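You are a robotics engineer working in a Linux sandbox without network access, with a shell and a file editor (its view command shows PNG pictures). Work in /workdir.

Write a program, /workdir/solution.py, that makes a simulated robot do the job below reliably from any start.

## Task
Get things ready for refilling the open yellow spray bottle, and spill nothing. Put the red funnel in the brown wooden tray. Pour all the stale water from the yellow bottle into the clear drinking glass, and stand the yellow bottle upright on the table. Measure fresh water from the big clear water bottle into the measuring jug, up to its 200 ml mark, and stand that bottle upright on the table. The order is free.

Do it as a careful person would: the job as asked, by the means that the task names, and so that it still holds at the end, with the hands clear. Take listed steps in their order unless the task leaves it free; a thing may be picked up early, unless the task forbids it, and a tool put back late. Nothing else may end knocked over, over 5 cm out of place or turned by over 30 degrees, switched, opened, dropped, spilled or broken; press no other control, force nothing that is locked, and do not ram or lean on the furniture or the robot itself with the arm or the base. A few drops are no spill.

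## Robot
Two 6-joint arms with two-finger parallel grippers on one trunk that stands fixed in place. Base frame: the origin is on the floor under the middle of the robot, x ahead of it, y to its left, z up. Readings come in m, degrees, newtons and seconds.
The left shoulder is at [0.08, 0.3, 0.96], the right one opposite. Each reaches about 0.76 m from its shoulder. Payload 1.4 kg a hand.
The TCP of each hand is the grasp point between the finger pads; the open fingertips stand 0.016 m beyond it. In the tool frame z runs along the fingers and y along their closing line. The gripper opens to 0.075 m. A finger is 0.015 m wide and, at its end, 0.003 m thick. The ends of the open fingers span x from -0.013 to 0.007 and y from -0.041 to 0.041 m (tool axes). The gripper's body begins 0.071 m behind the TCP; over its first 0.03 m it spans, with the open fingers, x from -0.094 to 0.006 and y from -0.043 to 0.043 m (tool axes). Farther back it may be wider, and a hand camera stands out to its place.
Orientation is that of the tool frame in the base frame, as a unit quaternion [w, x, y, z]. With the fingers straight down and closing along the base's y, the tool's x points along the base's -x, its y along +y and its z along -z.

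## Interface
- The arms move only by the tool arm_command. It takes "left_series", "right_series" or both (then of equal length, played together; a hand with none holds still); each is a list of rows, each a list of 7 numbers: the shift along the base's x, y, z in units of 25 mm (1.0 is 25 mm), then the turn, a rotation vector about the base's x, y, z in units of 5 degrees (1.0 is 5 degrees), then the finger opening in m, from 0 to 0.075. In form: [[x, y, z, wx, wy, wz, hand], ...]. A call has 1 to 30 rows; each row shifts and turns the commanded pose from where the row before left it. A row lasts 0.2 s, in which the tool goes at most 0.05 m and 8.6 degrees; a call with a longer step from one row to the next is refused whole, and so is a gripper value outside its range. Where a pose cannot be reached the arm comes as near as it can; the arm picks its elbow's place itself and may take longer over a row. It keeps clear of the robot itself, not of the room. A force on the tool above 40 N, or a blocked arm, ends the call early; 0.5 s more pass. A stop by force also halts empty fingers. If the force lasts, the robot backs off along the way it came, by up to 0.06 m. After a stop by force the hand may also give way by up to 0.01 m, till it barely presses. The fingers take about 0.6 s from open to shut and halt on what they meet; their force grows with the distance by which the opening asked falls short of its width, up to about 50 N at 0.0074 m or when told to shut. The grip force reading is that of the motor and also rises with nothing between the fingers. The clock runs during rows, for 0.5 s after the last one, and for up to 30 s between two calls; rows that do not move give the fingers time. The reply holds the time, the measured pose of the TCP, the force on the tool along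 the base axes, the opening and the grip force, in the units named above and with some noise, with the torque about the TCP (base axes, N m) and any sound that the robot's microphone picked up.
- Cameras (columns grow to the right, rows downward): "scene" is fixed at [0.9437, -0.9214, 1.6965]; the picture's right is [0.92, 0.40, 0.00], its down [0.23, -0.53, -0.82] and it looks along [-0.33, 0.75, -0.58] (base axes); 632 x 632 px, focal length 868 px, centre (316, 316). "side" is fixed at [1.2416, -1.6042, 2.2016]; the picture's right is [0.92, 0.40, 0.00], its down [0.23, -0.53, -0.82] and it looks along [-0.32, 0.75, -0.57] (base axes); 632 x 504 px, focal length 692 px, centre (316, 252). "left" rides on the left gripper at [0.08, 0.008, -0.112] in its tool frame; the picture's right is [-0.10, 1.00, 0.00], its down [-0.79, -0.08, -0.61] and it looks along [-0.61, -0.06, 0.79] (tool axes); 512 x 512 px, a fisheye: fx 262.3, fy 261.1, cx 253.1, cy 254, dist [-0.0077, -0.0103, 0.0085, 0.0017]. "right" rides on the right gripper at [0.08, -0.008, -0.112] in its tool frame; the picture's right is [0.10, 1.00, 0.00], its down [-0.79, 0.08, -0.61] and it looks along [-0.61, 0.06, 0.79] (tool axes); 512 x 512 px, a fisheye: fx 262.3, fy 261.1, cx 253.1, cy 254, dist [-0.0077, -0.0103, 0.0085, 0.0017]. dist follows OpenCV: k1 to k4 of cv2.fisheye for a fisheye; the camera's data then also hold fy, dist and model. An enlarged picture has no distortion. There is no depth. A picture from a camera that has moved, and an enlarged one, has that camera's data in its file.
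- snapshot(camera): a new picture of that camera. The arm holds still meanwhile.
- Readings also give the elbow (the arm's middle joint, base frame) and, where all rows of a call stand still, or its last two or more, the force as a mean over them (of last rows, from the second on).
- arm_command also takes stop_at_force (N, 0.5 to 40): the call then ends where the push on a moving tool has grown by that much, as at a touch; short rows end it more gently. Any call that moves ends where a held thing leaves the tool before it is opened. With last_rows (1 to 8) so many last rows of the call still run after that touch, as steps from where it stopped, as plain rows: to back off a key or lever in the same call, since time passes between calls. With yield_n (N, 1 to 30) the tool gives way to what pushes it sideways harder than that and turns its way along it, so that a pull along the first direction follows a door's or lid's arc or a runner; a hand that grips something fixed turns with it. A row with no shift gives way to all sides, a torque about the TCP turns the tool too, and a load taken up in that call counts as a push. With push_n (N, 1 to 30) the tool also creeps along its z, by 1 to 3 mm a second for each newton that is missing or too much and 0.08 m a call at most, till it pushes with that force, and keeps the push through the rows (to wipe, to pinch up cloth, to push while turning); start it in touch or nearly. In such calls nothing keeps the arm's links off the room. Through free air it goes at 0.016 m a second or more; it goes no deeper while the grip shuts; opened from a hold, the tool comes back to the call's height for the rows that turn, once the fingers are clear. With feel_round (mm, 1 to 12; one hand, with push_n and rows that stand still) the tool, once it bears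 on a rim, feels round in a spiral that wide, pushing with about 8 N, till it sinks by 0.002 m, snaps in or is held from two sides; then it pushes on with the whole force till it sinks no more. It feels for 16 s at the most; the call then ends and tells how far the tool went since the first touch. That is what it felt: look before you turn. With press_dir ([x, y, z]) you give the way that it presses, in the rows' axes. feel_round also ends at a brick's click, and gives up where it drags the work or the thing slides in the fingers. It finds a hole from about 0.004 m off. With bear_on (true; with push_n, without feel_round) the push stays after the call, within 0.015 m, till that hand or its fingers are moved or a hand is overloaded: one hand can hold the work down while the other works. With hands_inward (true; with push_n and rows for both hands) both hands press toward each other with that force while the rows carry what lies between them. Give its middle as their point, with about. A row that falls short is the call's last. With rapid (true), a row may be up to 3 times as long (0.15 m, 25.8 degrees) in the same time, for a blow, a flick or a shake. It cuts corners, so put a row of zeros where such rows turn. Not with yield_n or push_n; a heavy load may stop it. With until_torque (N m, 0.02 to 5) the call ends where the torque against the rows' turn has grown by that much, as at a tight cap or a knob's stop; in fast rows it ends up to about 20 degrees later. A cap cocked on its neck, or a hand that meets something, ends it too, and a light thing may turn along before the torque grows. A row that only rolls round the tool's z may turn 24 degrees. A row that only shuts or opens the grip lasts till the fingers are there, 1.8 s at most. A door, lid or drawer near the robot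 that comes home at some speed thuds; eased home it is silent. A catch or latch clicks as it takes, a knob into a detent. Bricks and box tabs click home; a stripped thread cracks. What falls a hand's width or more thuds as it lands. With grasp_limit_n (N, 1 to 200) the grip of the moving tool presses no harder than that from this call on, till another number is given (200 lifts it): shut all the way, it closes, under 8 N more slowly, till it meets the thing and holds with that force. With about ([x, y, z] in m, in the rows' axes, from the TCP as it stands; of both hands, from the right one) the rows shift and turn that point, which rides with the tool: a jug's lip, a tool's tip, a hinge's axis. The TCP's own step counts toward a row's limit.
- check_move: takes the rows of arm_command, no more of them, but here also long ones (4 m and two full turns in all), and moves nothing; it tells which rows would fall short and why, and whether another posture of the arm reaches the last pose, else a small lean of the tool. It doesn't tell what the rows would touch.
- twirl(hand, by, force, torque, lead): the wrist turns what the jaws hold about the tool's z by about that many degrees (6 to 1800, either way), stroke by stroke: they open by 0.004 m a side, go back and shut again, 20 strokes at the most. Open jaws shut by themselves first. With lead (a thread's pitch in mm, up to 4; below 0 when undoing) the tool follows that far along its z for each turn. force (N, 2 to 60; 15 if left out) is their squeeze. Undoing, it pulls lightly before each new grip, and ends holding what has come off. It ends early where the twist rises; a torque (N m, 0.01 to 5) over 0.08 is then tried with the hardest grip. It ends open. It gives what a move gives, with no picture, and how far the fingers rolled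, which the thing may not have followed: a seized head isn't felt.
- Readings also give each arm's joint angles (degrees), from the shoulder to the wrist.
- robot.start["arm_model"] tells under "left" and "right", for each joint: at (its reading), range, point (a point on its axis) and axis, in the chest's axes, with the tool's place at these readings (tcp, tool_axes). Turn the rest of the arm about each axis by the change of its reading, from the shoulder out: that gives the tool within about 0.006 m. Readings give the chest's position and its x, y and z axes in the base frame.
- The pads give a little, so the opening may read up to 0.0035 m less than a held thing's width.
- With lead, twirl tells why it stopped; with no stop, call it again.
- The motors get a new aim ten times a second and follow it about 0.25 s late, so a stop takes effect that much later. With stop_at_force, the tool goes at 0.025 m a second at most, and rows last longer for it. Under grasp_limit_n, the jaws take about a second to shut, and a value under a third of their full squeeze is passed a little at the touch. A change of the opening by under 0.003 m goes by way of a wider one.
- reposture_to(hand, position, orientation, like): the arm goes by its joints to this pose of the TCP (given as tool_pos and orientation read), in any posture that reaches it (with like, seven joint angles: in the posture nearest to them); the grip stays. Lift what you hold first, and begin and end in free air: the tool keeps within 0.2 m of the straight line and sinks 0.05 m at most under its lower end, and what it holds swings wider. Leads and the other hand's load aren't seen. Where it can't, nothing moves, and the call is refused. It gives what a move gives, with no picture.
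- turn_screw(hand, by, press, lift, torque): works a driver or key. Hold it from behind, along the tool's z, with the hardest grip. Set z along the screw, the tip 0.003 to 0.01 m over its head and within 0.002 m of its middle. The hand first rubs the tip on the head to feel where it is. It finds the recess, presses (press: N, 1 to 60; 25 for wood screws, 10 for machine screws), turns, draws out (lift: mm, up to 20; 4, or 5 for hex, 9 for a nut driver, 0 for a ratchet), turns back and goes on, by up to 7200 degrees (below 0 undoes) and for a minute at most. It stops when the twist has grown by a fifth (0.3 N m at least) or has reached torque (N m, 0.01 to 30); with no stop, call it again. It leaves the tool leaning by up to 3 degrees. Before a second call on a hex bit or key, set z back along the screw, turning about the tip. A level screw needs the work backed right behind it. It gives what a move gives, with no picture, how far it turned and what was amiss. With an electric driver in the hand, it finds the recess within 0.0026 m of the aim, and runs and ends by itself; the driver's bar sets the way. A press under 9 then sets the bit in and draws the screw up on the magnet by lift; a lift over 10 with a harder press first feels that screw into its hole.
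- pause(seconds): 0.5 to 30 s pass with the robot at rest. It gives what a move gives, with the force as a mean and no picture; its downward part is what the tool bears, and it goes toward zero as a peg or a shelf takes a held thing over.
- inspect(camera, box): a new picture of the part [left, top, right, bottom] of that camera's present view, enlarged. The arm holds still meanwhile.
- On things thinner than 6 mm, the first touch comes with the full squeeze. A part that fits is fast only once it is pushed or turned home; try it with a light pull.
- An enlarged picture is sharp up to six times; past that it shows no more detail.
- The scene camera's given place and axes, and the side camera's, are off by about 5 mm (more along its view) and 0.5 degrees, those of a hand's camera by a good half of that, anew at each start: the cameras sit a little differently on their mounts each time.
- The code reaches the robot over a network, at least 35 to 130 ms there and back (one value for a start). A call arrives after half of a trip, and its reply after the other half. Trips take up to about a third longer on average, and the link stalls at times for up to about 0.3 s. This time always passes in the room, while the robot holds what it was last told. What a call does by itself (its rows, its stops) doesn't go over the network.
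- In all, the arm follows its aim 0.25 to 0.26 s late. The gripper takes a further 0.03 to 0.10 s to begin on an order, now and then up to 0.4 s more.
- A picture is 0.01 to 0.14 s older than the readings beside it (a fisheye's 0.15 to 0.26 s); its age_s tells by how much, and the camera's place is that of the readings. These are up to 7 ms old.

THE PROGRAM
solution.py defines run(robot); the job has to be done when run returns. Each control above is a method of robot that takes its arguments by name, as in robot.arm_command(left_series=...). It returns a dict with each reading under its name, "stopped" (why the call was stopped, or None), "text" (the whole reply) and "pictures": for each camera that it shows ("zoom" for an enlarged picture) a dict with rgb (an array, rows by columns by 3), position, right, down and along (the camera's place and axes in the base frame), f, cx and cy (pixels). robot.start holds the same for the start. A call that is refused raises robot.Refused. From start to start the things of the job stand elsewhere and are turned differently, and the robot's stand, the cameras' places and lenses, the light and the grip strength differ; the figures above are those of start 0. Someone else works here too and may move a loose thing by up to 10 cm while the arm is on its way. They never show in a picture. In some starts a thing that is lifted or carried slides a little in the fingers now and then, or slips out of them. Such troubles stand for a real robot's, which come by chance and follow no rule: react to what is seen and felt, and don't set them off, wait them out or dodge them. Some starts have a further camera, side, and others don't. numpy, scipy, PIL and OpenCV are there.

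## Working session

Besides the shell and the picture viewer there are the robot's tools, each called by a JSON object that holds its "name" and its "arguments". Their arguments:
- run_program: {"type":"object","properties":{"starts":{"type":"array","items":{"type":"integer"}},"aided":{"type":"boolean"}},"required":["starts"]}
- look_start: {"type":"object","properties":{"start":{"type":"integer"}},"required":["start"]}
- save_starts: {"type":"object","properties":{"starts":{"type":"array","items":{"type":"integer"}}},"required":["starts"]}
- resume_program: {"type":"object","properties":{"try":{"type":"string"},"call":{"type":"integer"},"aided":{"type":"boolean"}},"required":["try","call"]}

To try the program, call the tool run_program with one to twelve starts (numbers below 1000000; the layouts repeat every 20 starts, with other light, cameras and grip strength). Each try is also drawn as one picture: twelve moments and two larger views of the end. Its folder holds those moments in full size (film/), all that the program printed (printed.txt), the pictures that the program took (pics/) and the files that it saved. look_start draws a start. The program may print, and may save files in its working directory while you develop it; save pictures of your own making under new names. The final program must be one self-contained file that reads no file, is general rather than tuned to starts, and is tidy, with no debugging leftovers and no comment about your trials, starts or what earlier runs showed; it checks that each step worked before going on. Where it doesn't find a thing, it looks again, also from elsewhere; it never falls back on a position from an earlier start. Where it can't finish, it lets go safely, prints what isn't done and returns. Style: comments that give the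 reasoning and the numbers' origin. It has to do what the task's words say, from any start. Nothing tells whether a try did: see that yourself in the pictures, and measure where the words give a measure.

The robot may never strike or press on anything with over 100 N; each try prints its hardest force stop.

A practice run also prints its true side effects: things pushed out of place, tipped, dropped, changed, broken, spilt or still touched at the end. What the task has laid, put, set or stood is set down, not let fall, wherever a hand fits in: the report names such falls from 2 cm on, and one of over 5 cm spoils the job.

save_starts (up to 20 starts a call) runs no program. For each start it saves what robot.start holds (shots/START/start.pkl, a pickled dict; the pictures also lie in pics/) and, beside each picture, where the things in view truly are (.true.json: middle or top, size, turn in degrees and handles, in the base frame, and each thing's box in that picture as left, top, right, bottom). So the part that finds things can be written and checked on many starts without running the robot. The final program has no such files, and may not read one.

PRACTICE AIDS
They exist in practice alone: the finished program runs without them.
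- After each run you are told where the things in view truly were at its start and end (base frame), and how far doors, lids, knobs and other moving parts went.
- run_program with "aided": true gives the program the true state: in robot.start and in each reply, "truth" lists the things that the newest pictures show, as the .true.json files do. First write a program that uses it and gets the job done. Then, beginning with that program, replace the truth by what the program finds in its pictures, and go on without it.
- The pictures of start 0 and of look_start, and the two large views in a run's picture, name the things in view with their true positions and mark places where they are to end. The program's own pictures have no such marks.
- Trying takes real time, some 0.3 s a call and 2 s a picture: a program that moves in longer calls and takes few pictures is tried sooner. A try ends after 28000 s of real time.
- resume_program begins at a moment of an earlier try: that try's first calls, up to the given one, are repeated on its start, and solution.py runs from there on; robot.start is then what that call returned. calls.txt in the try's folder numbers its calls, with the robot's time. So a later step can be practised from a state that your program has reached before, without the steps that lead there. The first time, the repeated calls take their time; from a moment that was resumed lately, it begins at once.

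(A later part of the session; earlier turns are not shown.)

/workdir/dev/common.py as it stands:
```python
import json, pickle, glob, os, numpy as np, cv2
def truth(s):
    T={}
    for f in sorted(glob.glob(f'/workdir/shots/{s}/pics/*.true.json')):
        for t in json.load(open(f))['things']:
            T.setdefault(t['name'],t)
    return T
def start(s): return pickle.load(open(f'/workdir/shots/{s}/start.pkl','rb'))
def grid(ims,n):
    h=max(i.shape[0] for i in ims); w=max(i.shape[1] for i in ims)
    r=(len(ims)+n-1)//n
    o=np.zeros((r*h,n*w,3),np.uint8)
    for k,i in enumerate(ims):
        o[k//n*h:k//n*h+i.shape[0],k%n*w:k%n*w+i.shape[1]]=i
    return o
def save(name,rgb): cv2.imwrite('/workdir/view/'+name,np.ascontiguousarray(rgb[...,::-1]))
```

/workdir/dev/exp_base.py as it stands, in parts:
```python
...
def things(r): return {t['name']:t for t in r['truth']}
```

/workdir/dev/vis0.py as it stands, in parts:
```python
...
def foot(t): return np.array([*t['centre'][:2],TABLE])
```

```bash
mkdir -p /workdir/src; cd /workdir/src; cat > p1_geometry.py <<'E'
import copy
import itertools
from types import SimpleNamespace

import cv2
import numpy as np
from scipy.spatial import ConvexHull
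from scipy.spatial.transform import Rotation

# ---------------------------------------------------------------------------
# Geometry. Lengths are metres, except in the tables of shapes (millimetres).
# ---------------------------------------------------------------------------

UP = np.array([0.0, 0.0, 1.0])
TABLE = 0.75  # height of the table top above the floor
SIGN = {"left": 1.0, "right": -1.0}
OTHER = {"left": "right", "right": "left"}
OPEN = 0.075
rad, deg, norm = np.radians, np.degrees, np.linalg.norm


def unit(v):
    return v / (norm(v, axis=-1, keepdims=True) + 1e-12)


def turn(rotation_vector):
    return Rotation.from_rotvec(rotation_vector).as_matrix()


def rotvec(R):
    return Rotation.from_matrix(R).as_rotvec()


def inverse(R):
    return np.swapaxes(R, -1, -2)


def about(axis, angle):
    """Rotation matrices about coordinate axis 0, 1 or 2."""
    angle = np.asarray(angle, float)
    R = np.zeros(angle.shape + (3, 3))
    i, j = (axis + 1) % 3, (axis + 2) % 3
    R[..., axis, axis] = 1
    R[..., i, i] = R[..., j, j] = np.cos(angle)
    R[..., j, i] = np.sin(angle)
    R[..., i, j] = -np.sin(angle)
    return R


def heading(azimuth):
    return about(2, azimuth)[..., 0]


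def combinations(*values):
    """Every combination of the values, as one flat array for each argument."""
    return [a.ravel() for a in np.meshgrid(*values, indexing="ij")]


class Pose:
    """A place p and an orientation R; both may be stacks of many."""

    def __init__(self, p, R=np.eye(3)):
        self.p, self.R = np.array(p, float), np.array(R, float)

    def __matmul__(self, other):
        return Pose(self.p + (self.R @ other.p[..., None])[..., 0], self.R @ other.R)

    def __getitem__(self, index):
        return Pose(self.p[index], self.R[index])

    def inv(self):
        return Pose(-(inverse(self.R) @ self.p[..., None])[..., 0], inverse(self.R))

    def shifted(self, shift):
        return Pose(self.p + shift, self.R)

    def carry(self, points):
        return self.p[..., None, :] + points @ inverse(self.R)

    def nudge(self, step):
        self.p, self.R = self.p + step[:3], turn(step[3:]) @ self.R

    def put(self, pose):
        self.p, self.R = pose.p.copy(), pose.R.copy()

    def tilt(self):
        return np.arccos(np.clip(self.R[..., 2, 2], -1, 1))


# The arm, from robot.start["arm_model"]. The joints are: turn, shoulder, elbow,
# wrist pitch, wrist yaw and roll; at zero the arm points straight up.
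SHOULDER = np.array([0.02, 0, 0])
UPPER_ARM = np.array([0, 0, 0.264])
FOREARM = np.array([-0.06, 0, 0.245])
WRIST = np.array([0, 0, 0.074])
TOOL = np.array([0.044, 0, 0.1663])
BASE = {side: np.array([0.06, 0.3 * sign, 0.96]) for side, sign in SIGN.items()}
# The joints' ranges, drawn in where the arm would be straight (elbow 14), the
# wrist singular (yaw 90) or the hand behind the robot.
LOW = rad([-125, -80, 20, -88, -86, -118])
HIGH = rad([125, 118, 175, 88, 86, 118])


def links(side, q):
    """Poses of the upper arm, the forearm, the wrist, the yaw link and the tool."""
    turned = about(2, q[..., 0])
    upper, fore, wrist = (turned @ about(1, q[..., 1:k].sum(-1)) for k in (2, 3, 4))
    yawed = wrist @ about(0, q[..., 4])
    rolled = yawed @ about(2, q[..., 5])
    steps = [turned @ SHOULDER, upper @ UPPER_ARM, fore @ FOREARM, wrist @ WRIST, rolled @ TOOL]
    places = BASE[side] + np.cumsum(steps, 0)
    return [Pose(p, R) for p, R in zip(places, (upper, fore, wrist, yawed, rolled))]


def forward(side, q):
    return links(side, q)[-1]


def solve(side, tool):
    """Joint angles for tool poses, elbow up; NaN where out of reach."""
    w = tool.p - tool.R @ TOOL - BASE[side]
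    azimuth = np.arctan2(w[..., 1], w[..., 0])
    R = about(2, -azimuth) @ tool.R
    pitch = (np.arctan2(R[..., 0, 2], R[..., 2, 2]) + 0.5) % (2 * np.pi) - 0.5
    yaw = np.arcsin(np.clip(-R[..., 1, 2], -1, 1))
    roll = np.arctan2(R[..., 1, 0], R[..., 1, 1])
    out = np.hypot(w[..., 0], w[..., 1]) - SHOULDER[0] - WRIST[2] * np.sin(pitch)
    up = w[..., 2] - WRIST[2] * np.cos(pitch)
    a, b = norm(UPPER_ARM), norm(FOREARM)
    cos = (out**2 + up**2 - a * a - b * b) / (2 * a * b)
    bend = np.where(np.abs(cos) <= 1, np.arccos(np.clip(cos, -1, 1)), np.nan)
    shoulder = np.arctan2(out, up) - np.arctan2(b * np.sin(bend), a + b * np.cos(bend))
    elbow = bend + np.arctan2(-FOREARM[0], FOREARM[2])
    return np.stack([azimuth, shoulder, elbow, pitch - shoulder - elbow, yaw, roll], -1)


def leeway(q):
    """How far the joints are from the ends of their ranges, in radians."""
    return np.nan_to_num(np.minimum(q - LOW, HIGH - q).min(-1), nan=-1)


def pointing(azimuth, dip):
    """Tool orientation with the fingers toward azimuth, dipped under the level."""
    return about(2, azimuth) @ about(1, np.pi / 2 + dip)


# ---------------------------------------------------------------------------
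# The shapes of the things, measured from enlarged pictures of them.
# ---------------------------------------------------------------------------

EDGE, RIDGE = 0, 1  # an outline shows as a step in colour, a clear rim as a bright line


def facing(points, tangents, eye, outward):
    """Normals of a curve that lie across the line of sight."""
    n = unit(np.cross(tangents, points - eye))
    return n * np.sign((n * outward).sum(-1, keepdims=True) + 1e-12)


def circle(z, r, eye, gap):
    spokes = heading(np.linspace(-np.pi, np.pi, max(12, int(2 * np.pi * r / gap)), endpoint=False))
    points = spokes * r + UP * z
    return points, facing(points, np.cross(UP, spokes), eye, spokes)


def segment(a, b, eye, outward, gap):
    n = int(norm(b - a) / gap) + 1
    points = a + (b - a) * ((np.arange(n) + 0.5) / n)[:, None]
    return points, facing(points, b - a, eye, outward)


class Lathe:
    """A body of revolution, given as (height, radius) pairs."""

    def __init__(self, profile, rim=False):
        self.z, self.r = np.array(profile, float).T / 1000
        self.height, self.rim = self.z[-1], rim

    def radius(self, z):
        return np.interp(z, self.z, self.r)

    def outline(self, eye, gap):
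        """Points of the silhouette seen from eye, their normals and their kinds."""
        away, azimuth = np.hypot(eye[0], eye[1]) + 1e-9, np.arctan2(eye[1], eye[0])
        lean = np.arctan2(-np.diff(self.r), np.diff(self.z))
        length = np.append(0, np.cumsum(np.hypot(np.diff(self.r), np.diff(self.z))))
        s = np.arange(gap / 2, length[-1], gap)
        z, r, a = np.interp(s, length, self.z), np.interp(s, length, self.r), lean[np.searchsorted(length, s) - 1]
        cos = (r - np.tan(a) * (eye[2] - z)) / away  # where the line of sight grazes the wall
        k = np.abs(cos) < 1
        parts = [(z[k], r[k], sign * np.arccos(cos[k]), a[k]) for sign in (1, -1)]
        bounds = np.r_[-np.pi / 2, lean, np.pi / 2]
        for z, r, below, above in zip(self.z, self.r, bounds[:-1], bounds[1:]):  # and its corners
            if above > below:
                psi = np.linspace(-np.pi, np.pi, max(12, int(2 * np.pi * r / gap)), endpoint=False)
                a = np.arctan((r - away * np.cos(psi)) / (eye[2] - z + 1e-9))
                k = (a > below) & (a < above)
                parts.append((np.full(k.sum(), z), np.full(k.sum(), r), psi[k], a[k]))
        z, r, psi, a = (column[:, None] for column in np.concatenate(parts, 1))
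        spokes = heading(psi[:, 0] + azimuth)
        points, normals = spokes * r + UP * z, spokes * np.cos(a) + UP * np.sin(a)
        levels, sight = np.linspace(0, self.height, 40), points - eye
        passing = eye[:2] + sight[:, None, :2] * ((levels - eye[2]) / (sight[:, 2:] + 1e-9))[..., None]
        k = (norm(passing, axis=-1) > self.radius(levels) - 0.0005).all(1)  # not hidden by the body
        pieces = [(points[k], normals[k], EDGE)]
        if self.rim:
            pieces.append((*circle(self.height - 0.001, self.r[-1] - 0.0012, eye, gap), RIDGE))
        return pieces

    def balls(self):
        """Spheres (x, y, z, radius) that fill it: a row along the axis and a ring at the foot."""
        z = np.linspace(0.75 * self.r.max(), self.height - self.r[-1] / 2, int(self.height / 0.022))
        ring = heading(rad(np.arange(0, 360, 60))) * (self.radius(0.012) - 0.014) + UP * 0.014
        return np.vstack([np.c_[0 * z, 0 * z, z, self.radius(z)], np.c_[ring, np.full(6, 0.015)]])


class Hull:
    """A convex body, given as boxes (x range, y range, heights) that it wraps."""

    def __init__(self, *boxes):
        self.corners = np.array([c for box in boxes for c in itertools.product(*box)], float) / 1000
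        self.hull, self.height = ConvexHull(self.corners), self.corners[:, 2].max()

    def outline(self, eye, gap):
        front = self.hull.equations @ np.append(eye, 1) > 0
        pieces = []
        for face, k in itertools.product(np.flatnonzero(front), range(3)):
            if not front[self.hull.neighbors[face, k]]:
                a, b = self.corners[np.delete(self.hull.simplices[face], k)]
                pieces.append((*segment(a, b, eye, a - self.corners.mean(0), 2 * gap), EDGE))
        return pieces


SHAPES = {
    "funnel": Lathe([(0, 40), (2, 39), (4, 36.8), (10, 35), (16, 32), (22, 28), (28, 22.3), (33, 16.2),
                     (37, 10.7), (41, 7.3), (50, 6), (63.5, 4.6)]),
    "yellow bottle": Lathe([(0, 29), (3, 34.5), (8, 38.5), (16, 40.3), (28, 39.8), (45, 37.8), (70, 33.5),
                            (100, 27.3), (118, 23), (128, 19.5), (134, 15), (138, 12.3), (154, 12.3)]),
    "big bottle": Lathe([(0, 25), (4, 31), (12, 36.3), (25, 39), (135, 39), (155, 38.2), (170, 36.8),
                         (180, 34.9), (190, 33.7), (200, 34.4), (212, 36.1), (228, 37.8), (245, 37.4),
                         (260, 34.2), (275, 27.5), (286, 20.4), (294, 14), (316, 12.5)]),
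    "glass": Lathe([(0, 35), (92, 39.5)], rim=True),
    "jug": Lathe([(0, 49.7), (145, 60)], rim=True),
    "tray": Hull([(-158, 158), (-107, 107), [0]], [(-159, 159), (-110, 110), [46]], [(-160, 160), (-45, 45), [62]]),
    "beam": Hull([(-77.6, 162.5), (-432, 432), (794, 857)]),  # the robot's own cross beam
}
TRAY_FLOOR = 0.009
TRAY_INSIDE = np.array([0.144, 0.094])  # half length and half width


class Thing(Pose):
    """A shape in a pose: the origin is the middle of its foot, a jug's handle is along x."""

    def __init__(self, name, p, R=np.eye(3)):
        super().__init__(p, R)
        self.name, self.shape = name, SHAPES[name]

    def at(self, pose):
        moved = copy.copy(self)
        moved.put(pose)
        return moved

    def contour(self, eye, gap=0.005):
        pieces = self.shape.outline((eye - self.p) @ self.R, gap)
        points, normals = (np.vstack([piece[k] for piece in pieces]) for k in (0, 1))
        kinds = np.concatenate([np.full(len(piece[0]), piece[2]) for piece in pieces])
        return self.carry(points), normals @ self.R.T, kinds
E
cat > p2_room.py <<'E'


# ---------------------------------------------------------------------------
# Keeping clear: the arms as spheres (x, y, z, radius), the room as posts and boxes.
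# ---------------------------------------------------------------------------


def row(a, b, count, radius):
    return [(*p, radius) for p in np.linspace(a, b, count)]


UPPER_BALLS = np.array(row((0, 0, 30), (0, 0, 264), 6, 43)) / 1000
FORE_BALLS = np.array([(-25, 0, 0, 46)] + row((-60, 0, 40), (-60, 0, 205), 5, 42)) / 1000
WRIST_BALLS = np.array([(0, -12, 0, 42), (0, 12, 0, 42), (0, -15, 30, 33), (0, 15, 30, 33), (-60, 0, 70, 46)]) / 1000
PALM_BALLS = np.array(row((-44, 0, -170), (-44, 0, -115), 3, 32)
                      + [(x, y, -92, 24) for x in (-15, -72) for y in (-24, 24)]
                      + row((12, 0, -122), (60, 0, -122), 3, 12) + [(88, 0, -124, 19)]) / 1000  # with the camera
FINGER_BALLS = np.array([(0, 2, 10, 7), (0, 4, -4, 9), (0, 6, -21, 12), (1, 8, -41, 14), (2, 10, -62, 15),
                         (-12, 3, -5, 8), (-22, 5, -22, 12), (-34, 7, -40, 14), (-25, 9, -60, 16),
                         (-52, 8, -61, 16), (-78, 4, -75, 16)]) / 1000
# Where the parts lie in the list that body() makes.
UPPER, FORE, HAND, CAMERA, FINGERS, LOAD = (slice(0, 6), slice(6, 17), slice(17, 50), slice(24, 28),
                                            slice(28, 50), slice(50, None))

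# Posts (x, y, radius, height) that hold each thing, in its own frame.
POSTS = {
    "funnel": [(0, 0, 45, 15), (0, 0, 32, 32), (0, 0, 12, 64)],
    "yellow bottle": [(0, 0, 41, 65), (0, 0, 34, 100), (0, 0, 27, 130), (0, 0, 14, 154)],
    "big bottle": [(0, 0, 39, 265), (0, 0, 30, 290), (0, 0, 15, 316)],
    "glass": [(0, 0, 40, 92)],
    "jug": [(0, 0, 60, 145), (-57, 0, 17, 145), (70, 0, 13, 137), (90, 0, 12, 135)],
}
TRAY_WALLS = [((0, sign * 0.102, 0), (0.16, 0.008, 0.052)) for sign in (1, -1)] + \
             [((sign * 0.152, 0, 0), (0.008, 0.11, 0.062)) for sign in (1, -1)]
CLUTTER = 0.04  # whatever else lies on the table is lower than this
CELL = 0.01  # of the map of the table, which begins at MAP_CORNER
MAP_CORNER, MAP_SIZE = np.array([0.0, -0.7]), (100, 150)


def body(side, q, opening=OPEN, load=None):
    """Centres and radii of the spheres of an arm, and of the thing that it holds."""
    finger = FINGER_BALLS + [0, opening / 2, 0, 0]
    hand = [PALM_BALLS, finger, finger * [1, -1, 1, 1]]
    if load is not None:
        balls = load.shape.balls()
        hand.append(np.c_[load.carry(balls[:, :3]), balls[:, 3]])
    upper, fore, wrist, _, tool = links(side, q)
    parts = ((upper, UPPER_BALLS), (fore, FORE_BALLS), (wrist, WRIST_BALLS), (tool, np.vstack(hand)))
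    centres = np.concatenate([link.carry(balls[:, :3]) for link, balls in parts], -2)
    return centres.astype(np.float32), np.concatenate([balls[:, 3] for _, balls in parts]).astype(np.float32)


def from_posts(points, posts):
    x, y, radius, top = np.float32(posts).T
    beside = np.sqrt((points[..., :1] - x) ** 2 + (points[..., 1:2] - y) ** 2) - radius
    return np.sqrt((np.maximum(beside, 0) ** 2 + np.maximum(points[..., 2:] - top, 0) ** 2).min(-1))


def from_box(points, centre, half):
    return norm(np.maximum(np.abs(points - np.float32(centre)) - np.float32(half), 0), axis=-1)


def between(a, a_radii, b, b_radii):
    """For each sphere of a, the gap to the nearest sphere of b."""
    squares = (a * a).sum(-1)[..., None] + (b * b).sum(-1)[..., None, :] - 2 * a @ inverse(b)
    return (np.sqrt(np.maximum(squares, 0)) - b_radii).min(-1) - a_radii


def posts_of(thing):
    if thing.tilt() > rad(15):  # it has fallen over
        balls = thing.shape.balls()
        centres = thing.carry(balls[:, :3])
        return np.c_[centres[:, :2], balls[:, 3], centres[:, 2] + balls[:, 3]]
    posts = np.array(POSTS[thing.name]) / 1000
    centres = thing.carry(posts[:, :3] * [1, 1, 0])
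    return np.c_[centres[:, :2], posts[:, 2], thing.p[2] + posts[:, 3]]


class Room:
    """What is known to stand about, and how near a posture comes to it."""

    def __init__(self):
        self.things = {}  # those that stand free, by name
        self.arms = {}  # the spheres of each arm as it stands
        self.wall = None  # (normal, offset) of the wall behind the table
        self.open_table = np.ones(MAP_SIZE, np.float32)  # each cell's distance from clutter

    def copy(self):
        other = copy.copy(self)
        other.things, other.arms = dict(self.things), dict(self.arms)
        return other

    def gap(self, side, q, opening=OPEN, load=None, target=None, landing=False):
        """The least gap of each posture; negative where it touches or can't be taken.

        The fingers may come near the target; a landing load may come near the table.
        """
        q = np.asarray(q)
        flat = q.reshape(-1, 6)
        gaps = np.full(len(flat), -1.0)
        possible = np.flatnonzero(leeway(flat) > rad(1))
        for start in range(0, len(possible), 1000):
            some = possible[start:start + 1000]
            gaps[some] = self._gap(side, flat[some], opening, load, target, landing)
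        return gaps.reshape(q.shape[:-1])

    def _gap(self, side, q, opening, load, target, landing):
        c, r = body(side, q, opening, load)
        cell = np.clip(((c[..., :2] - MAP_CORNER) / CELL).astype(int), 0, np.subtract(MAP_SIZE, 1))
        height = c[..., 2] - TABLE
        d = np.minimum(height, np.hypot(self.open_table[cell[..., 0], cell[..., 1]], np.maximum(height - CLUTTER, 0)))
        if landing:
            d[:, LOAD] = d[:, FINGERS] = 1
        d = np.minimum(d, from_box(c, (0.0425, 0, 0.825), (0.12, 0.432, 0.032)))  # the beam
        d = np.minimum(d, from_posts(c, [(-0.04, 0, 0.035, 2)]))  # the mast on it
        for name, thing in self.things.items():
            if name == "tray":
                inside = np.float32((c - thing.p) @ thing.R)
                near = np.min([from_box(inside, *wall) for wall in TRAY_WALLS], 0)
            elif load is None or name != load.name:
                near = from_posts(c, posts_of(thing))
            else:
                continue
            if name == target:
                near[:, FINGERS] = 1
            d = np.minimum(d, near)
        if self.wall is not None:  # tall things stand along the wall, up to 0.11 m out and 0.22 m high
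            d = np.minimum(d, self.wall[1] - c @ self.wall[0] - np.interp(height, (0.24, 0.32), (0.11, 0.03)))
        d = (d - r).min(1)
        # The robot keeps clear of itself by its own model, so these need no further margin.
        own = [between(c[:, 12:], r[12:], c[:, :4], r[:4]),
               between(c[:, CAMERA], r[CAMERA], c[:, FORE], r[FORE]),
               from_posts(c[:, 12:], [(*BASE[side][:2], 0.045, 1.0)]) - r[12:]]
        d = np.minimum(d, np.hstack(own).min(1) + 0.015)
        if load is not None:
            d = np.minimum(d, between(c[:, LOAD], r[LOAD], c[:, :17], r[:17]).min(1))
        if OTHER[side] in self.arms:
            d = np.minimum(d, between(c, r, *self.arms[OTHER[side]]).min(1) - 0.01)
        # The rows are tool poses; they name one posture only with the wrist in front of the shoulder.
        wrist = links(side, q)[3].p - BASE[side]
        ahead = (wrist * heading(q[:, 0])).sum(-1) > 0.08
        return np.where(ahead & (q[:, 1:4].sum(1) > 0), d, -1)


TRAVEL = np.array([0.45, 0.45, 0.4, 0.3, 0.22, 0.16])  # how far a radian of each joint moves the hand


def travel(a, b):
    return norm((b - a) * TRAVEL, axis=-1)


def route(room, side, start, goal, opening=OPEN, load=None, most_tilt=np.pi):
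    """Postures that lead from start to goal in straight lines of the joints, or None.

    The margin grows with the way from either end, up to the widest for which a way is found.
    """
    ends = room.gap(side, [start, goal], opening, load)
    rng = np.random.default_rng(0)

    def free(a, b):
        """The free part of the line from a to b, and whether that is all of it."""
        q = np.linspace(a, b, int(travel(a, b) / 0.012) + 2)
        need = np.minimum(ends[0] + 0.15 * travel(q, start), ends[1] + 0.15 * travel(q, goal)) - 0.003
        good = room.gap(side, q, opening, load) >= np.minimum(need, margin)
        if load is not None:
            good &= (forward(side, q) @ load).tilt() <= most_tilt
        return q[:len(q) if good.all() else good.argmin()], good.all()

    def grow(tree, aim):
        nearest = int(travel(np.array([q for q, _ in tree]), aim).argmin())
        q, arrived = free(tree[nearest][0], aim)
        if len(q) > 1:
            tree.append((q[-1] if arrived else q[max(1, 3 * len(q) // 4 - 1)], nearest))
        return len(q) > 1, arrived

    def branch(tree):
        index = len(tree) - 1
        while index >= 0:
            q, index = tree[index]
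            yield q

    def shorten(path):
        for _ in range(50):
            if len(path) > 2:
                i, j = sorted(rng.choice(len(path) - 1, 2, replace=False))
                a = path[i] + (path[i + 1] - path[i]) * rng.random() ** 2
                b = path[j + 1] + (path[j] - path[j + 1]) * rng.random() ** 2
                if free(a, b)[1]:
                    path = path[:i + 1] + [a, b] + path[j + 1:]
        kept, i = [start], 0
        while i < len(path) - 1:
            i = next(j for j in range(len(path) - 1, i, -1) if j == i + 1 or free(path[i], path[j])[1])
            kept.append(path[i])
        return kept

    if ends[1] <= 0:
        return None
    for margin, attempts in ((0.05, 150), (0.035, 300), (0.022, 600), (0.012, 1200)):
        if free(start, goal)[1]:
            return [start, goal]
        trees = [(start, -1)], [(goal, -1)]
        for attempt in range(attempts):  # two trees that grow toward each other (RRT-connect)
            one, two = trees[attempt % 2], trees[1 - attempt % 2]
            aim = start + (goal - start) * rng.uniform(-0.1, 1.1) + rng.normal(size=6) * rng.uniform(0.15, 0.8)
            if grow(one, np.clip(aim, LOW + 0.1, HIGH - 0.1))[0] and grow(two, one[-1][0])[1]:
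                return shorten(list(branch(trees[0]))[::-1] + list(branch(trees[1]))[1:])
    return None
E
cat > p3_plans.py <<'E'


# ---------------------------------------------------------------------------
# Plans: how to take a thing so that it can also be poured or put down.
# ---------------------------------------------------------------------------

# height: of the grip on the thing; seat: where that point of its axis lies in the tool frame;
# dips: of the fingers under the level; standoff: the length of the straight way in.
GRIPS = {
    "funnel": SimpleNamespace(height=0.053, seat=(-0.002, 0, 0.004), dips=(25, 30, 35, 40, 50, 60, 75),
                              standoff=0.06, opening=0.05, width=0.012, rise=0.06),
    # Low enough on the cone, and flat enough, for the mouth to stand clear of the fingers.
    "yellow bottle": SimpleNamespace(height=0.095, seat=(-0.004, 0, -0.004), dips=(15, 20, 25, 30),
                                     standoff=0.075, opening=OPEN, width=0.057, rise=0.06),
    # Only its waist fits between the jaws, and only with the fingers nearly level.
    "big bottle": SimpleNamespace(height=0.191, seat=(-0.005, 0, -0.008), dips=(0, 8, 16, 24),
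                                  standoff=0.08, opening=OPEN, width=0.068, rise=0.06),
}
# tilts: from before the water reaches the lip to the most that is needed; above: the lip's
# height over the rim at those tilts; short: how far the lip stays short of the middle.
POURS = {
    "yellow bottle": SimpleNamespace(into="glass", tilts=rad([65, 80, 95, 108, 120, 130]), short=0.01,
                                     above=[0.085, 0.06, 0.042, 0.032, 0.025, 0.022]),
    "big bottle": SimpleNamespace(into="jug", tilts=rad([55, 68, 78, 86, 94]), short=0.015,
                                  above=[0.13, 0.085, 0.058, 0.046, 0.04]),
}
PARK = {side: rad([45 * sign, -25, 115, 35, 0, 0]) for side, sign in SIGN.items()}  # high, out of the views
AZIMUTHS = rad(np.arange(-180, 180, 7.5))


def merit(gaps, q):
    """How good paths are (last axis: along the path): wide gaps, and joints far from their ends.

    The readings are off by up to 15 mm and 6 degrees, so more than twice that gains nothing.
    """
    gap, spare = gaps.min(-1), deg(leeway(q).min(-1))
    value = -np.exp(-gap / 0.012) - 0.6 * np.exp(-spare / 4)
    return np.where((gap > 0.006) & (spare > 2.5), value, -np.inf)


def in_hand(name, dip):
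    """The pose of a thing in the tool frame when it is gripped with that dip."""
    grip, R = GRIPS[name], pointing(0, dip).T
    return Thing(name, grip.seat - R @ UP * grip.height, R)


def way_in(name, tool):
    """The direction in which the hand comes: level onto a bottle, along the fingers onto the funnel."""
    return tool.R[..., 2] if name == "funnel" else unit(tool.R[..., 2] * [1, 1, 0])


def landings(room, side, load, places, turns):
    """Rate standing the load on each place, turned by each angle; the same as picking it up there."""
    grip = GRIPS[load.name]
    tool = Pose(places, turns) @ load.inv()
    steps = np.linspace(0, 1, 4)[:, None]
    tools = Pose(tool.p[:, None], tool.R[:, None])
    back = solve(side, tools.shifted(-way_in(load.name, tool)[:, None] * steps * grip.standoff))
    up = solve(side, tools.shifted(UP * steps * grip.rise))
    q = np.concatenate([back, up], 1)
    gaps = np.full(q.shape[:2], -1.0)
    k = leeway(q).min(1) > 0
    rest = room.copy()
    rest.things.pop(load.name, None)
    gaps[k] = np.hstack([rest.gap(side, back[k], grip.opening),
                         rest.gap(side, up[k], grip.width, load, landing=True)])
    return merit(gaps, q), q


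def pour_path(load, receiver, azimuth, spin, extra, tilts):
    """Tool poses that tip the load toward azimuth with its lip over the receiver."""
    pour, shape = POURS[load.name], load.shape
    azimuth, spin, extra = (np.asarray(a)[..., None] for a in (azimuth, spin, extra))
    height = receiver.shape.height + np.interp(tilts, pour.tilts, pour.above) + extra
    lip = receiver.p + UP * height[..., None] - heading(azimuth) * pour.short
    R = about(2, azimuth) @ about(1, tilts)
    return Pose(lip - R @ [shape.r[-1], 0, shape.height], R @ about(2, spin)) @ load.inv()


def pours(room, side, load):
    """The ways to pour with the load as it is held, best first."""
    pour, grip = POURS[load.name], GRIPS[load.name]
    azimuth, spin, extra = combinations(AZIMUTHS, AZIMUTHS, (0, 0.015, 0.03))
    tools = pour_path(load, room.things[pour.into], azimuth, spin, extra, pour.tilts)
    q = solve(side, tools)
    # Weight that twists about the closing line is held by friction alone, across it by the pads' shape.
    lever = np.cross((tools @ load).R[..., 2], UP)
    twist = np.abs((lever * tools.R[..., 1]).sum(-1)).max(-1)
    k = np.flatnonzero((leeway(q).min(1) > rad(2.5)) & (np.abs(np.diff(q, axis=1)).max((1, 2)) < 0.7))
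    value = merit(room.gap(side, q[k], grip.width, load), q[k]) - 4 * extra[k]
    value -= (0.8 if load.name == "big bottle" else 0.15) * twist[k] ** 2
    order = np.argsort(-value)[:np.isfinite(value).sum()]
    return [SimpleNamespace(value=value[i], q=q[k[i]], style=(azimuth[k[i]], spin[k[i]], extra[k[i]])) for i in order[:300]]


def tray_places(room, side, load):
    """The ways to put the load down in the tray, best first."""
    tray = room.things["tray"]
    reach = TRAY_INSIDE - load.shape.r.max() - 0.016
    x, y, azimuth, lean = combinations(np.linspace(-1, 1, 7) * reach[0], np.linspace(-1, 1, 4) * reach[1],
                                       AZIMUTHS[12:37], rad([0, 10, 20]))
    # Leaning the load lets a steep grip reach farther; its low edge then lands first.
    z = TRAY_FLOOR + load.shape.r.max() * np.sin(lean)
    places = tray.carry(np.c_[x, y, z])
    turns = about(2, azimuth) @ about(1, -lean)
    value, q = landings(room, side, load, places, turns)
    value -= 1.2 * lean
    order = np.argsort(-value)[:np.isfinite(value).sum()]
    return [SimpleNamespace(value=value[i], q=q[i], pose=Pose(places[i], turns[i])) for i in order[:300]]


def plans(room, name):
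    """The ways to take a thing and use it, best first."""
    found = []
    for side, dip in itertools.product(SIGN, rad(GRIPS[name].dips)):
        free = room.copy()
        free.arms = {OTHER[side]: body(OTHER[side], PARK[OTHER[side]])}
        load = in_hand(name, dip)
        value, q = landings(free, side, load, np.tile(room.things[name].p, (len(AZIMUTHS), 1)), about(2, AZIMUTHS))
        if not np.isfinite(value).any():
            continue
        uses = pours(free, side, load) if name in POURS else tray_places(free, side, load)
        if not uses:
            continue
        begins = np.array([use.q[0] for use in uses])
        for i in np.flatnonzero(np.isfinite(value)):
            total = value[i] + np.array([use.value for use in uses]) - 0.15 * travel(q[i, -1], begins)
            found.append(SimpleNamespace(value=total.max() - 0.15 * dip * (name in POURS) - 0.05 * abs(q[i, 0, 4]),
                                         side=side, load=load, azimuth=AZIMUTHS[i], dip=dip, q=q[i],
                                         use=uses[total.argmax()], parts=(value[i], uses[total.argmax()].value)))
    return sorted(found, key=lambda plan: -plan.value)
E
cd ../dev; cat > lib.py <<'E'
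# loads the parts of the program into one namespace
import glob as _g
for _f in sorted(_g.glob('/workdir/src/p[0-9]_*.py')): exec(compile(open(_f).read(),_f,'exec'))
from common import *
np.set_printoptions(precision=3,suppress=True,linewidth=200)
NAMES={'funnel':'funnel','yellow bottle':'yellow spray bottle','glass':'tumbler','jug':'measuring jug','big bottle':'big water bottle','tray':'tray'}
def true_things(T):
    if isinstance(T,list): T={t['name']:t for t in T}
    o={}
    for k,n in NAMES.items():
        if n in T:
            t=T[n]; c=np.array(t.get('centre',t.get('top'))); R=about(2,np.radians(t['yaw']))
            z=t.get('foot_top_z',[.75])[0]
            o[k]=Thing(k,np.array([c[0],c[1],z])-R[:,0]*{'jug':.0135,'funnel':.0055}.get(k,0),R)
    return o
def true_room(T):
    if isinstance(T,list): T={t['name']:t for t in T}
    room=Room(); room.things=true_things(T); t=room.things['tray']; n=t.R[:,1]*np.sign(t.R[0,1]); room.wall=(n,n@t.p+.19)
    X,Y=np.meshgrid((np.arange(MAP_SIZE[0])+.5)*CELL+MAP_CORNER[0],(np.arange(MAP_SIZE[1])+.5)*CELL+MAP_CORNER[1],indexing='ij')
    for k,r in (('sponge',.055),('teaspoon',.05),('hand mirror',.08)):
        if k in T: c=T[k].get('centre',T[k].get('top')); room.open_table=np.minimum(room.open_table,np.maximum(np.hypot(X-c[0],Y-c[1])-r,0)).astype(np.float32)
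    return room
E
cat > tp1.py <<'E'
from lib import *
import time,sys
for s in range(20):
    room=true_room(truth(s))
    for n in GRIPS:
        t=time.time(); P=plans(room,n); dt=time.time()-t
        if not P: print(s,n,'NONE'); continue
        p=P[0]; u=p.use
        print(s,n[:6],'%.1fs'%dt,len(P),{x.side[0] for x in P},p.side,'v %.2f (%.2f %.2f)'%(p.value,*p.parts),'dip %d az %d'%(round(deg(p.dip)),deg(p.azimuth)),np.round(deg(p.q[0])),
          ('az %d spin %d ex %.3f'%(deg(u.style[0]),deg(u.style[1]),u.style[2]),np.round(deg(u.q[-1]))) if n in POURS else 'lean %d'%deg(u.pose.tilt()))
E
python tp1.py
```

```text
0 funnel 1.3s 8 {'l'} left v -0.43 (-0.20 -0.13) dip 30 az 0 [-57.  72.  46.  18. -46. -37.] lean 0
0 yellow 0.7s 99 {'r', 'l'} right v -0.46 (-0.08 -0.27) dip 20 az 52 [ 51.  43. 109. -42.  -2.  -1.] ('az -37 spin 29 ex 0.015', array([ 16.,  50.,  76.,  67., -66.,  51.]))
0 big bo 1.0s 62 {'r'} right v -0.18 (-0.02 -0.12) dip 0 az 14 [  5.  39. 112. -61. -10.   0.] ('az 105 spin -82 ex 0.015', array([ 22.,  39., 106., -47.,   8., -93.]))
1 funnel 0.2s 24 {'l'} left v -0.86 (-0.05 -0.67) dip 60 az 45 [-46.  24. 118.  39. -30. -91.] lean 19
1 yellow 0.5s 65 {'l'} left v -0.46 (-0.03 -0.27) dip 25 az 7 [  7.  32. 125. -42.  -1.  -0.] ('az 75 spin 0 ex 0.015', array([  5.,  32., 113.,  71.,  58., -49.]))
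1 big bo 1.9s 130 {'r', 'l'} left v -0.19 (-0.02 -0.13) dip 0 az -29 [-49.  36. 118. -64. -19.   0.] ('az 75 spin -82 ex 0.015', array([-33.,  33., 117., -52., -18., -96.]))
2 funnel 1.5s 113 {'r', 'l'} left v -0.38 (-0.07 -0.18) dip 35 az -45 [-32.  20. 149. -43.  11.   8.] lean 0
2 yellow 0.7s 42 {'r', 'l'} left v -0.56 (-0.10 -0.28) dip 25 az -67 [ -0.  41. 100.  -1.  57.  45.] ('az -97 spin 7 ex 0.015', array([-30.,  34., 108.,  67., -62.,  51.]))
2 big bo 1.2s 60 {'r'} right v -0.21 (-0.04 -0.13) dip 0 az 0 [  5.  33. 123. -66.   5.  -0.] ('az 90 spin -82 ex 0.015', array([ 22.,  22., 136., -60.,  23., -91.]))
3 funnel 2.8s 137 {'r', 'l'} left v -0.24 (-0.04 -0.06) dip 40 az -75 [-35.  15. 147. -25.  30.  29.] lean 0
3 yellow 0.5s 31 {'l'} left v -0.48 (-0.08 -0.25) dip 20 az -14 [ -2.  38. 120. -48.  12.   5.] ('az 59 spin -22 ex 0.015', array([  5.,  30., 112.,  60.,  61., -47.]))
3 big bo 2.1s 77 {'r', 'l'} left v -0.18 (-0.02 -0.13) dip 0 az -52 [-59.  37. 116. -63.  -7.   0.] ('az 59 spin -82 ex 0.015', array([-55.,  27., 128., -56., -24., -97.]))
4 funnel 1.5s 42 {'l'} left v -0.33 (-0.06 -0.09) dip 35 az -97 [-22.  15. 145.   0.  53.  66.] lean 0
4 yellow 0.5s 38 {'l'} left v -0.46 (-0.03 -0.29) dip 25 az -7 [  4.  41. 108. -33.  11.   5.] ('az -97 spin 7 ex 0.015', array([-30.,  37., 102.,  70., -61.,  51.]))
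4 big bo 2.2s 109 {'r', 'l'} left v -0.18 (-0.01 -0.13) dip 0 az -45 [-50.  45. 101. -56.  -5.   0.] ('az 67 spin -82 ex 0.015', array([-46.,  32., 119., -53., -23., -97.]))
5 funnel 1.4s 165 {'r', 'l'} right v -0.40 (-0.04 -0.22) dip 40 az 112 [ 27.  34. 110.  32. -50. -84.] lean 0
5 yellow 0.5s 24 {'r', 'l'} left v -0.49 (-0.08 -0.25) dip 20 az -52 [ -1.  37. 117. -34.  48.  24.] ('az -97 spin 22 ex 0.015', array([-41.,  35., 104.,  61., -62.,  50.]))
5 big bo 1.1s 63 {'r'} right v -0.22 (-0.05 -0.12) dip 0 az 7 [  3.  33. 123. -66.  -4.   0.] ('az -22 spin 82 ex 0.015', array([ 28.,  25., 130., -56., -39.,  88.]))
6 funnel 1.4s 57 {'l'} left v -0.24 (-0.03 -0.07) dip 40 az -45 [-41.  23. 138. -30.   3.   2.] lean 0
6 yellow 0.5s 61 {'l'} left v -0.46 (-0.03 -0.27) dip 25 az 7 [  8.  29. 132. -45.   1.   0.] ('az -112 spin 0 ex 0.015', array([-43.,  32., 114.,  71., -58.,  49.]))
6 big bo 2.2s 92 {'r', 'l'} left v -0.20 (-0.05 -0.12) dip 0 az -52 [-56.  32. 126. -68.  -3.   0.] ('az 59 spin -82 ex 0.015', array([-39.,  25., 132., -59.,  -9., -95.]))
7 funnel 1.5s 33 {'l'} left v -0.43 (-0.10 -0.19) dip 40 az -127 [-34.  31. 114.  39.  50.  96.] lean 0
7 yellow 0.6s 54 {'r', 'l'} left v -0.48 (-0.03 -0.27) dip 25 az -22 [ 10.  23. 140. -44.  29.  15.] ('az -112 spin 0 ex 0.015', array([-43.,  28., 120.,  69., -58.,  48.]))
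7 big bo 2.3s 107 {'r', 'l'} left v -0.17 (-0.01 -0.13) dip 0 az -52 [-52.  46.  98. -54.   1.  -0.] ('az 75 spin -82 ex 0.015', array([-47.,  35., 114., -50., -31., -99.]))
8 funnel 1.7s 155 {'r', 'l'} left v -0.54 (-0.06 -0.35) dip 35 az -45 [-44.  29. 133. -37.   0.   0.] lean 0
8 yellow 0.5s 31 {'l'} left v -0.49 (-0.08 -0.25) dip 20 az -45 [  1.  33. 127. -42.  43.  20.] ('az -97 spin 22 ex 0.015', array([-42.,  37.,  99.,  65., -61.,  47.]))
8 big bo 2.3s 101 {'r', 'l'} left v -0.20 (-0.00 -0.14) dip 0 az -37 [-54.  55.  81. -45. -16.   0.] ('az 90 spin -90 ex 0.015', array([-52.,  52.,  90., -52., -52., -94.]))
9 funnel 0.6s 3 {'l'} left v -0.72 (-0.58 -0.05) dip 50 az -14 [-47.  68.  44.  33. -20. -26.] lean 0
9 yellow 0.6s 97 {'r', 'l'} right v -0.47 (-0.08 -0.27) dip 20 az 52 [ 56.  57.  81. -28.   3.   1.] ('az 105 spin -29 ex 0.015', array([ 50.,  49.,  79.,  62.,  66., -55.]))
9 big bo 0.5s 24 {'r'} right v -0.19 (-0.01 -0.12) dip 0 az 29 [ 14.  64.  63. -36. -16.   0.] ('az 119 spin -82 ex 0.015', array([ 25.,  48.,  88., -39.,  -4., -95.]))
10 funnel 1.4s 40 {'l'} left v -0.41 (-0.07 -0.20) dip 40 az -112 [-45.  32. 114.   9.  45.  57.] lean 0
10 yellow 0.5s 38 {'l'} left v -0.49 (-0.03 -0.27) dip 25 az -45 [  1.  27. 131. -34.  41.  24.] ('az -119 spin 0 ex 0.015', array([-51.,  26., 124.,  68., -58.,  47.]))
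10 big bo 2.1s 105 {'r', 'l'} right v -0.21 (-0.01 -0.15) dip 8 az 22 [ 23.  21. 134. -56.   0.   0.] ('az 119 spin -82 ex 0.015', array([ 35.,  31., 121., -55.,  13., -93.]))
11 funnel 1.3s 113 {'r', 'l'} left v -0.25 (-0.06 -0.09) dip 35 az -59 [-56.  37. 117. -29.   3.   2.] lean 0
11 yellow 0.4s 40 {'l'} left v -0.51 (-0.08 -0.25) dip 20 az -37 [ 23.  21. 145. -40.  55.  31.] ('az -97 spin 22 ex 0.015', array([-41.,  32., 109.,  59., -62.,  49.]))
11 big bo 2.1s 98 {'r', 'l'} left v -0.23 (-0.03 -0.13) dip 0 az -29 [-66.  51.  87. -49. -36.   0.] ('az 75 spin -82 ex 0.015', array([-48.,  37., 109., -47., -32., -99.]))
12 funnel 2.7s 150 {'r', 'l'} right v -0.25 (-0.04 -0.05) dip 40 az 67 [ 27.  11. 154. -27. -30. -29.] lean 0
12 yellow 0.6s 37 {'l'} left v -0.59 (-0.11 -0.32) dip 20 az 0 [ -5.  38. 119. -48.  -5.  -2.] ('az -127 spin 7 ex 0.030', array([-68.,  13., 133.,  68., -53.,  43.]))
12 big bo 2.2s 94 {'r', 'l'} left v -0.26 (-0.01 -0.13) dip 0 az -37 [-63.  55.  80. -45. -26.   0.] ('az 82 spin -82 ex 0.015', array([ -55.,   16.,  145.,  -60.,  -46., -102.]))
13 funnel 0.6s 112 {'r', 'l'} right v -0.65 (-0.04 -0.44) dip 40 az 67 [ 11.   9. 152. -15. -40. -44.] lean 10
13 yellow 0.5s 35 {'r', 'l'} left v -0.50 (-0.08 -0.26) dip 20 az -37 [  1.  36. 121. -43.  36.  15.] ('az 52 spin -22 ex 0.015', array([ -3.,  43.,  89.,  68.,  62., -49.]))
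13 big bo 1.6s 62 {'r', 'l'} left v -0.24 (-0.02 -0.14) dip 0 az -75 [-54.  73.  45. -27.  21.  -0.] ('az 82 spin -90 ex 0.015', array([-57.,  65.,  62., -37., -49., -94.]))
14 funnel 1.4s 75 {'r', 'l'} left v -0.33 (-0.16 -0.04) dip 40 az -135 [-57.  42.  96.  29.  49.  72.] lean 0
14 yellow 0.9s 57 {'r', 'l'} left v -0.57 (-0.03 -0.34) dip 25 az -52 [  4.  17. 146. -33.  49.  32.] ('az -135 spin 0 ex 0.030', array([-68.,  21., 127.,  72., -57.,  45.]))
14 big bo 1.8s 66 {'r', 'l'} left v -0.19 (-0.02 -0.13) dip 0 az -59 [-61.  44. 102. -56.  -1.   0.] ('az 59 spin -82 ex 0.015', array([-61.,  33., 117., -51., -30., -98.]))
15 funnel 2.4s 122 {'r', 'l'} left v -0.28 (-0.04 -0.15) dip 50 az -52 [-55.  32. 113.  -5.  -2.  -2.] lean 0
15 yellow 0.5s 45 {'l'} left v -0.46 (-0.03 -0.27) dip 25 az 0 [ -1.  37. 116. -38.  -1.  -0.] ('az -127 spin 0 ex 0.015', array([-56.,  30., 116.,  68., -59.,  52.]))
15 big bo 1.7s 96 {'r', 'l'} left v -0.22 (-0.01 -0.13) dip 0 az -37 [-65.  47.  97. -54. -27.   0.] ('az 82 spin -82 ex 0.015', array([ -51.,   29.,  123.,  -52.,  -43., -101.]))
16 funnel 1.3s 65 {'r', 'l'} left v -0.42 (-0.20 -0.08) dip 50 az -142 [-42.  25. 120.  44.  39. 104.] lean 0
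16 yellow 0.6s 58 {'r', 'l'} left v -0.49 (-0.03 -0.28) dip 25 az -22 [  7.  23. 141. -46.  27.  14.] ('az -112 spin 7 ex 0.015', array([-51.,  24., 127.,  67., -58.,  41.]))
16 big bo 1.7s 78 {'r', 'l'} left v -0.25 (-0.01 -0.15) dip 8 az -82 [-50.  24. 128. -52.  32.   5.] ('az 29 spin -82 ex 0.015', array([-36.,  22., 138., -61.,  32., -91.]))
17 funnel 1.4s 120 {'l'} left v -0.20 (-0.04 -0.05) dip 50 az -14 [-40.  30. 116.  -3. -16. -20.] lean 0
17 yellow 0.4s 36 {'l'} left v -0.51 (-0.03 -0.30) dip 25 az 59 [  6.  15. 149. -36. -47. -30.] ('az 45 spin -29 ex 0.030', array([ -3.,  32., 112.,  69.,  67., -30.]))
17 big bo 0.6s 13 {'r', 'l'} right v -0.17 (-0.01 -0.12) dip 0 az 22 [ 26.  74.  42. -26.   3.  -0.] ('az 127 spin -82 ex 0.015', array([ 37.,  66.,  53., -22.,  -0., -94.]))
18 funnel 2.4s 77 {'r', 'l'} left v -0.40 (-0.03 -0.21) dip 40 az -75 [-39.  18. 144. -25.  27.  25.] lean 0
18 yellow 0.4s 17 {'l'} left v -0.56 (-0.13 -0.26) dip 20 az -67 [  3.  34. 117. -13.  63.  44.] ('az -97 spin 22 ex 0.015', array([-40.,  27., 116.,  54., -62.,  51.]))
18 big bo 2.0s 99 {'r', 'l'} left v -0.19 (-0.01 -0.13) dip 0 az -37 [-59.  39. 112. -61. -21.   0.] ('az 59 spin -82 ex 0.015', array([-51.,  25., 130., -58., -21., -97.]))
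19 funnel 1.3s 121 {'r', 'l'} left v -0.29 (-0.03 -0.14) dip 40 az -45 [-48.  30. 125. -25.  -2.  -2.] lean 0
19 yellow 0.5s 36 {'l'} left v -0.47 (-0.03 -0.28) dip 25 az 0 [  4.  45.  99. -29.   4.   2.] ('az -112 spin 0 ex 0.015', array([-45.,  31., 116.,  73., -57.,  45.]))
19 big bo 1.9s 124 {'r', 'l'} left v -0.23 (-0.02 -0.13) dip 0 az -22 [-56.  47.  97. -53. -34.   0.] ('az 90 spin -82 ex 0.015', array([ -46.,   23.,  133.,  -55.,  -45., -102.]))
```

```bash
cd /workdir/dev; python - <<'E'
from common import *
L=pickle.load(open('/workdir/runs/004_start19/out.pkl','rb')); O=pickle.load(open('/workdir/runs/002_start1/out.pkl','rb'))
ims=[L[5]['pic']['rgb'],L[12]['pic']['rgb']]+[o['pictures']['zoom']['rgb'] for o in O[1:11] if 'zoom' in o['pictures']][4::5]
print([i.shape for i in ims])
ims=[cv2.resize(i,(400,400),interpolation=cv2.INTER_AREA) for i in ims]
def ch(i,k):
    c=np.log(cv2.GaussianBlur(i.astype(np.float32),(0,0),.8)+12); f=(c[...,0]+c[...,1])/2-c[...,2] if k==0 else c[...,0]-c[...,1]
    return np.dstack([np.clip((f+.3)*200 if k==0 else (f+.1)*500,0,255).astype(np.uint8)]*3)
save('a.png',grid(ims+[ch(i,0) for i in ims]+[ch(i,1) for i in ims],len(ims)))
E
```

```text
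[(632, 632, 3), (504, 632, 3), (632, 632, 3), (504, 632, 3)]
```

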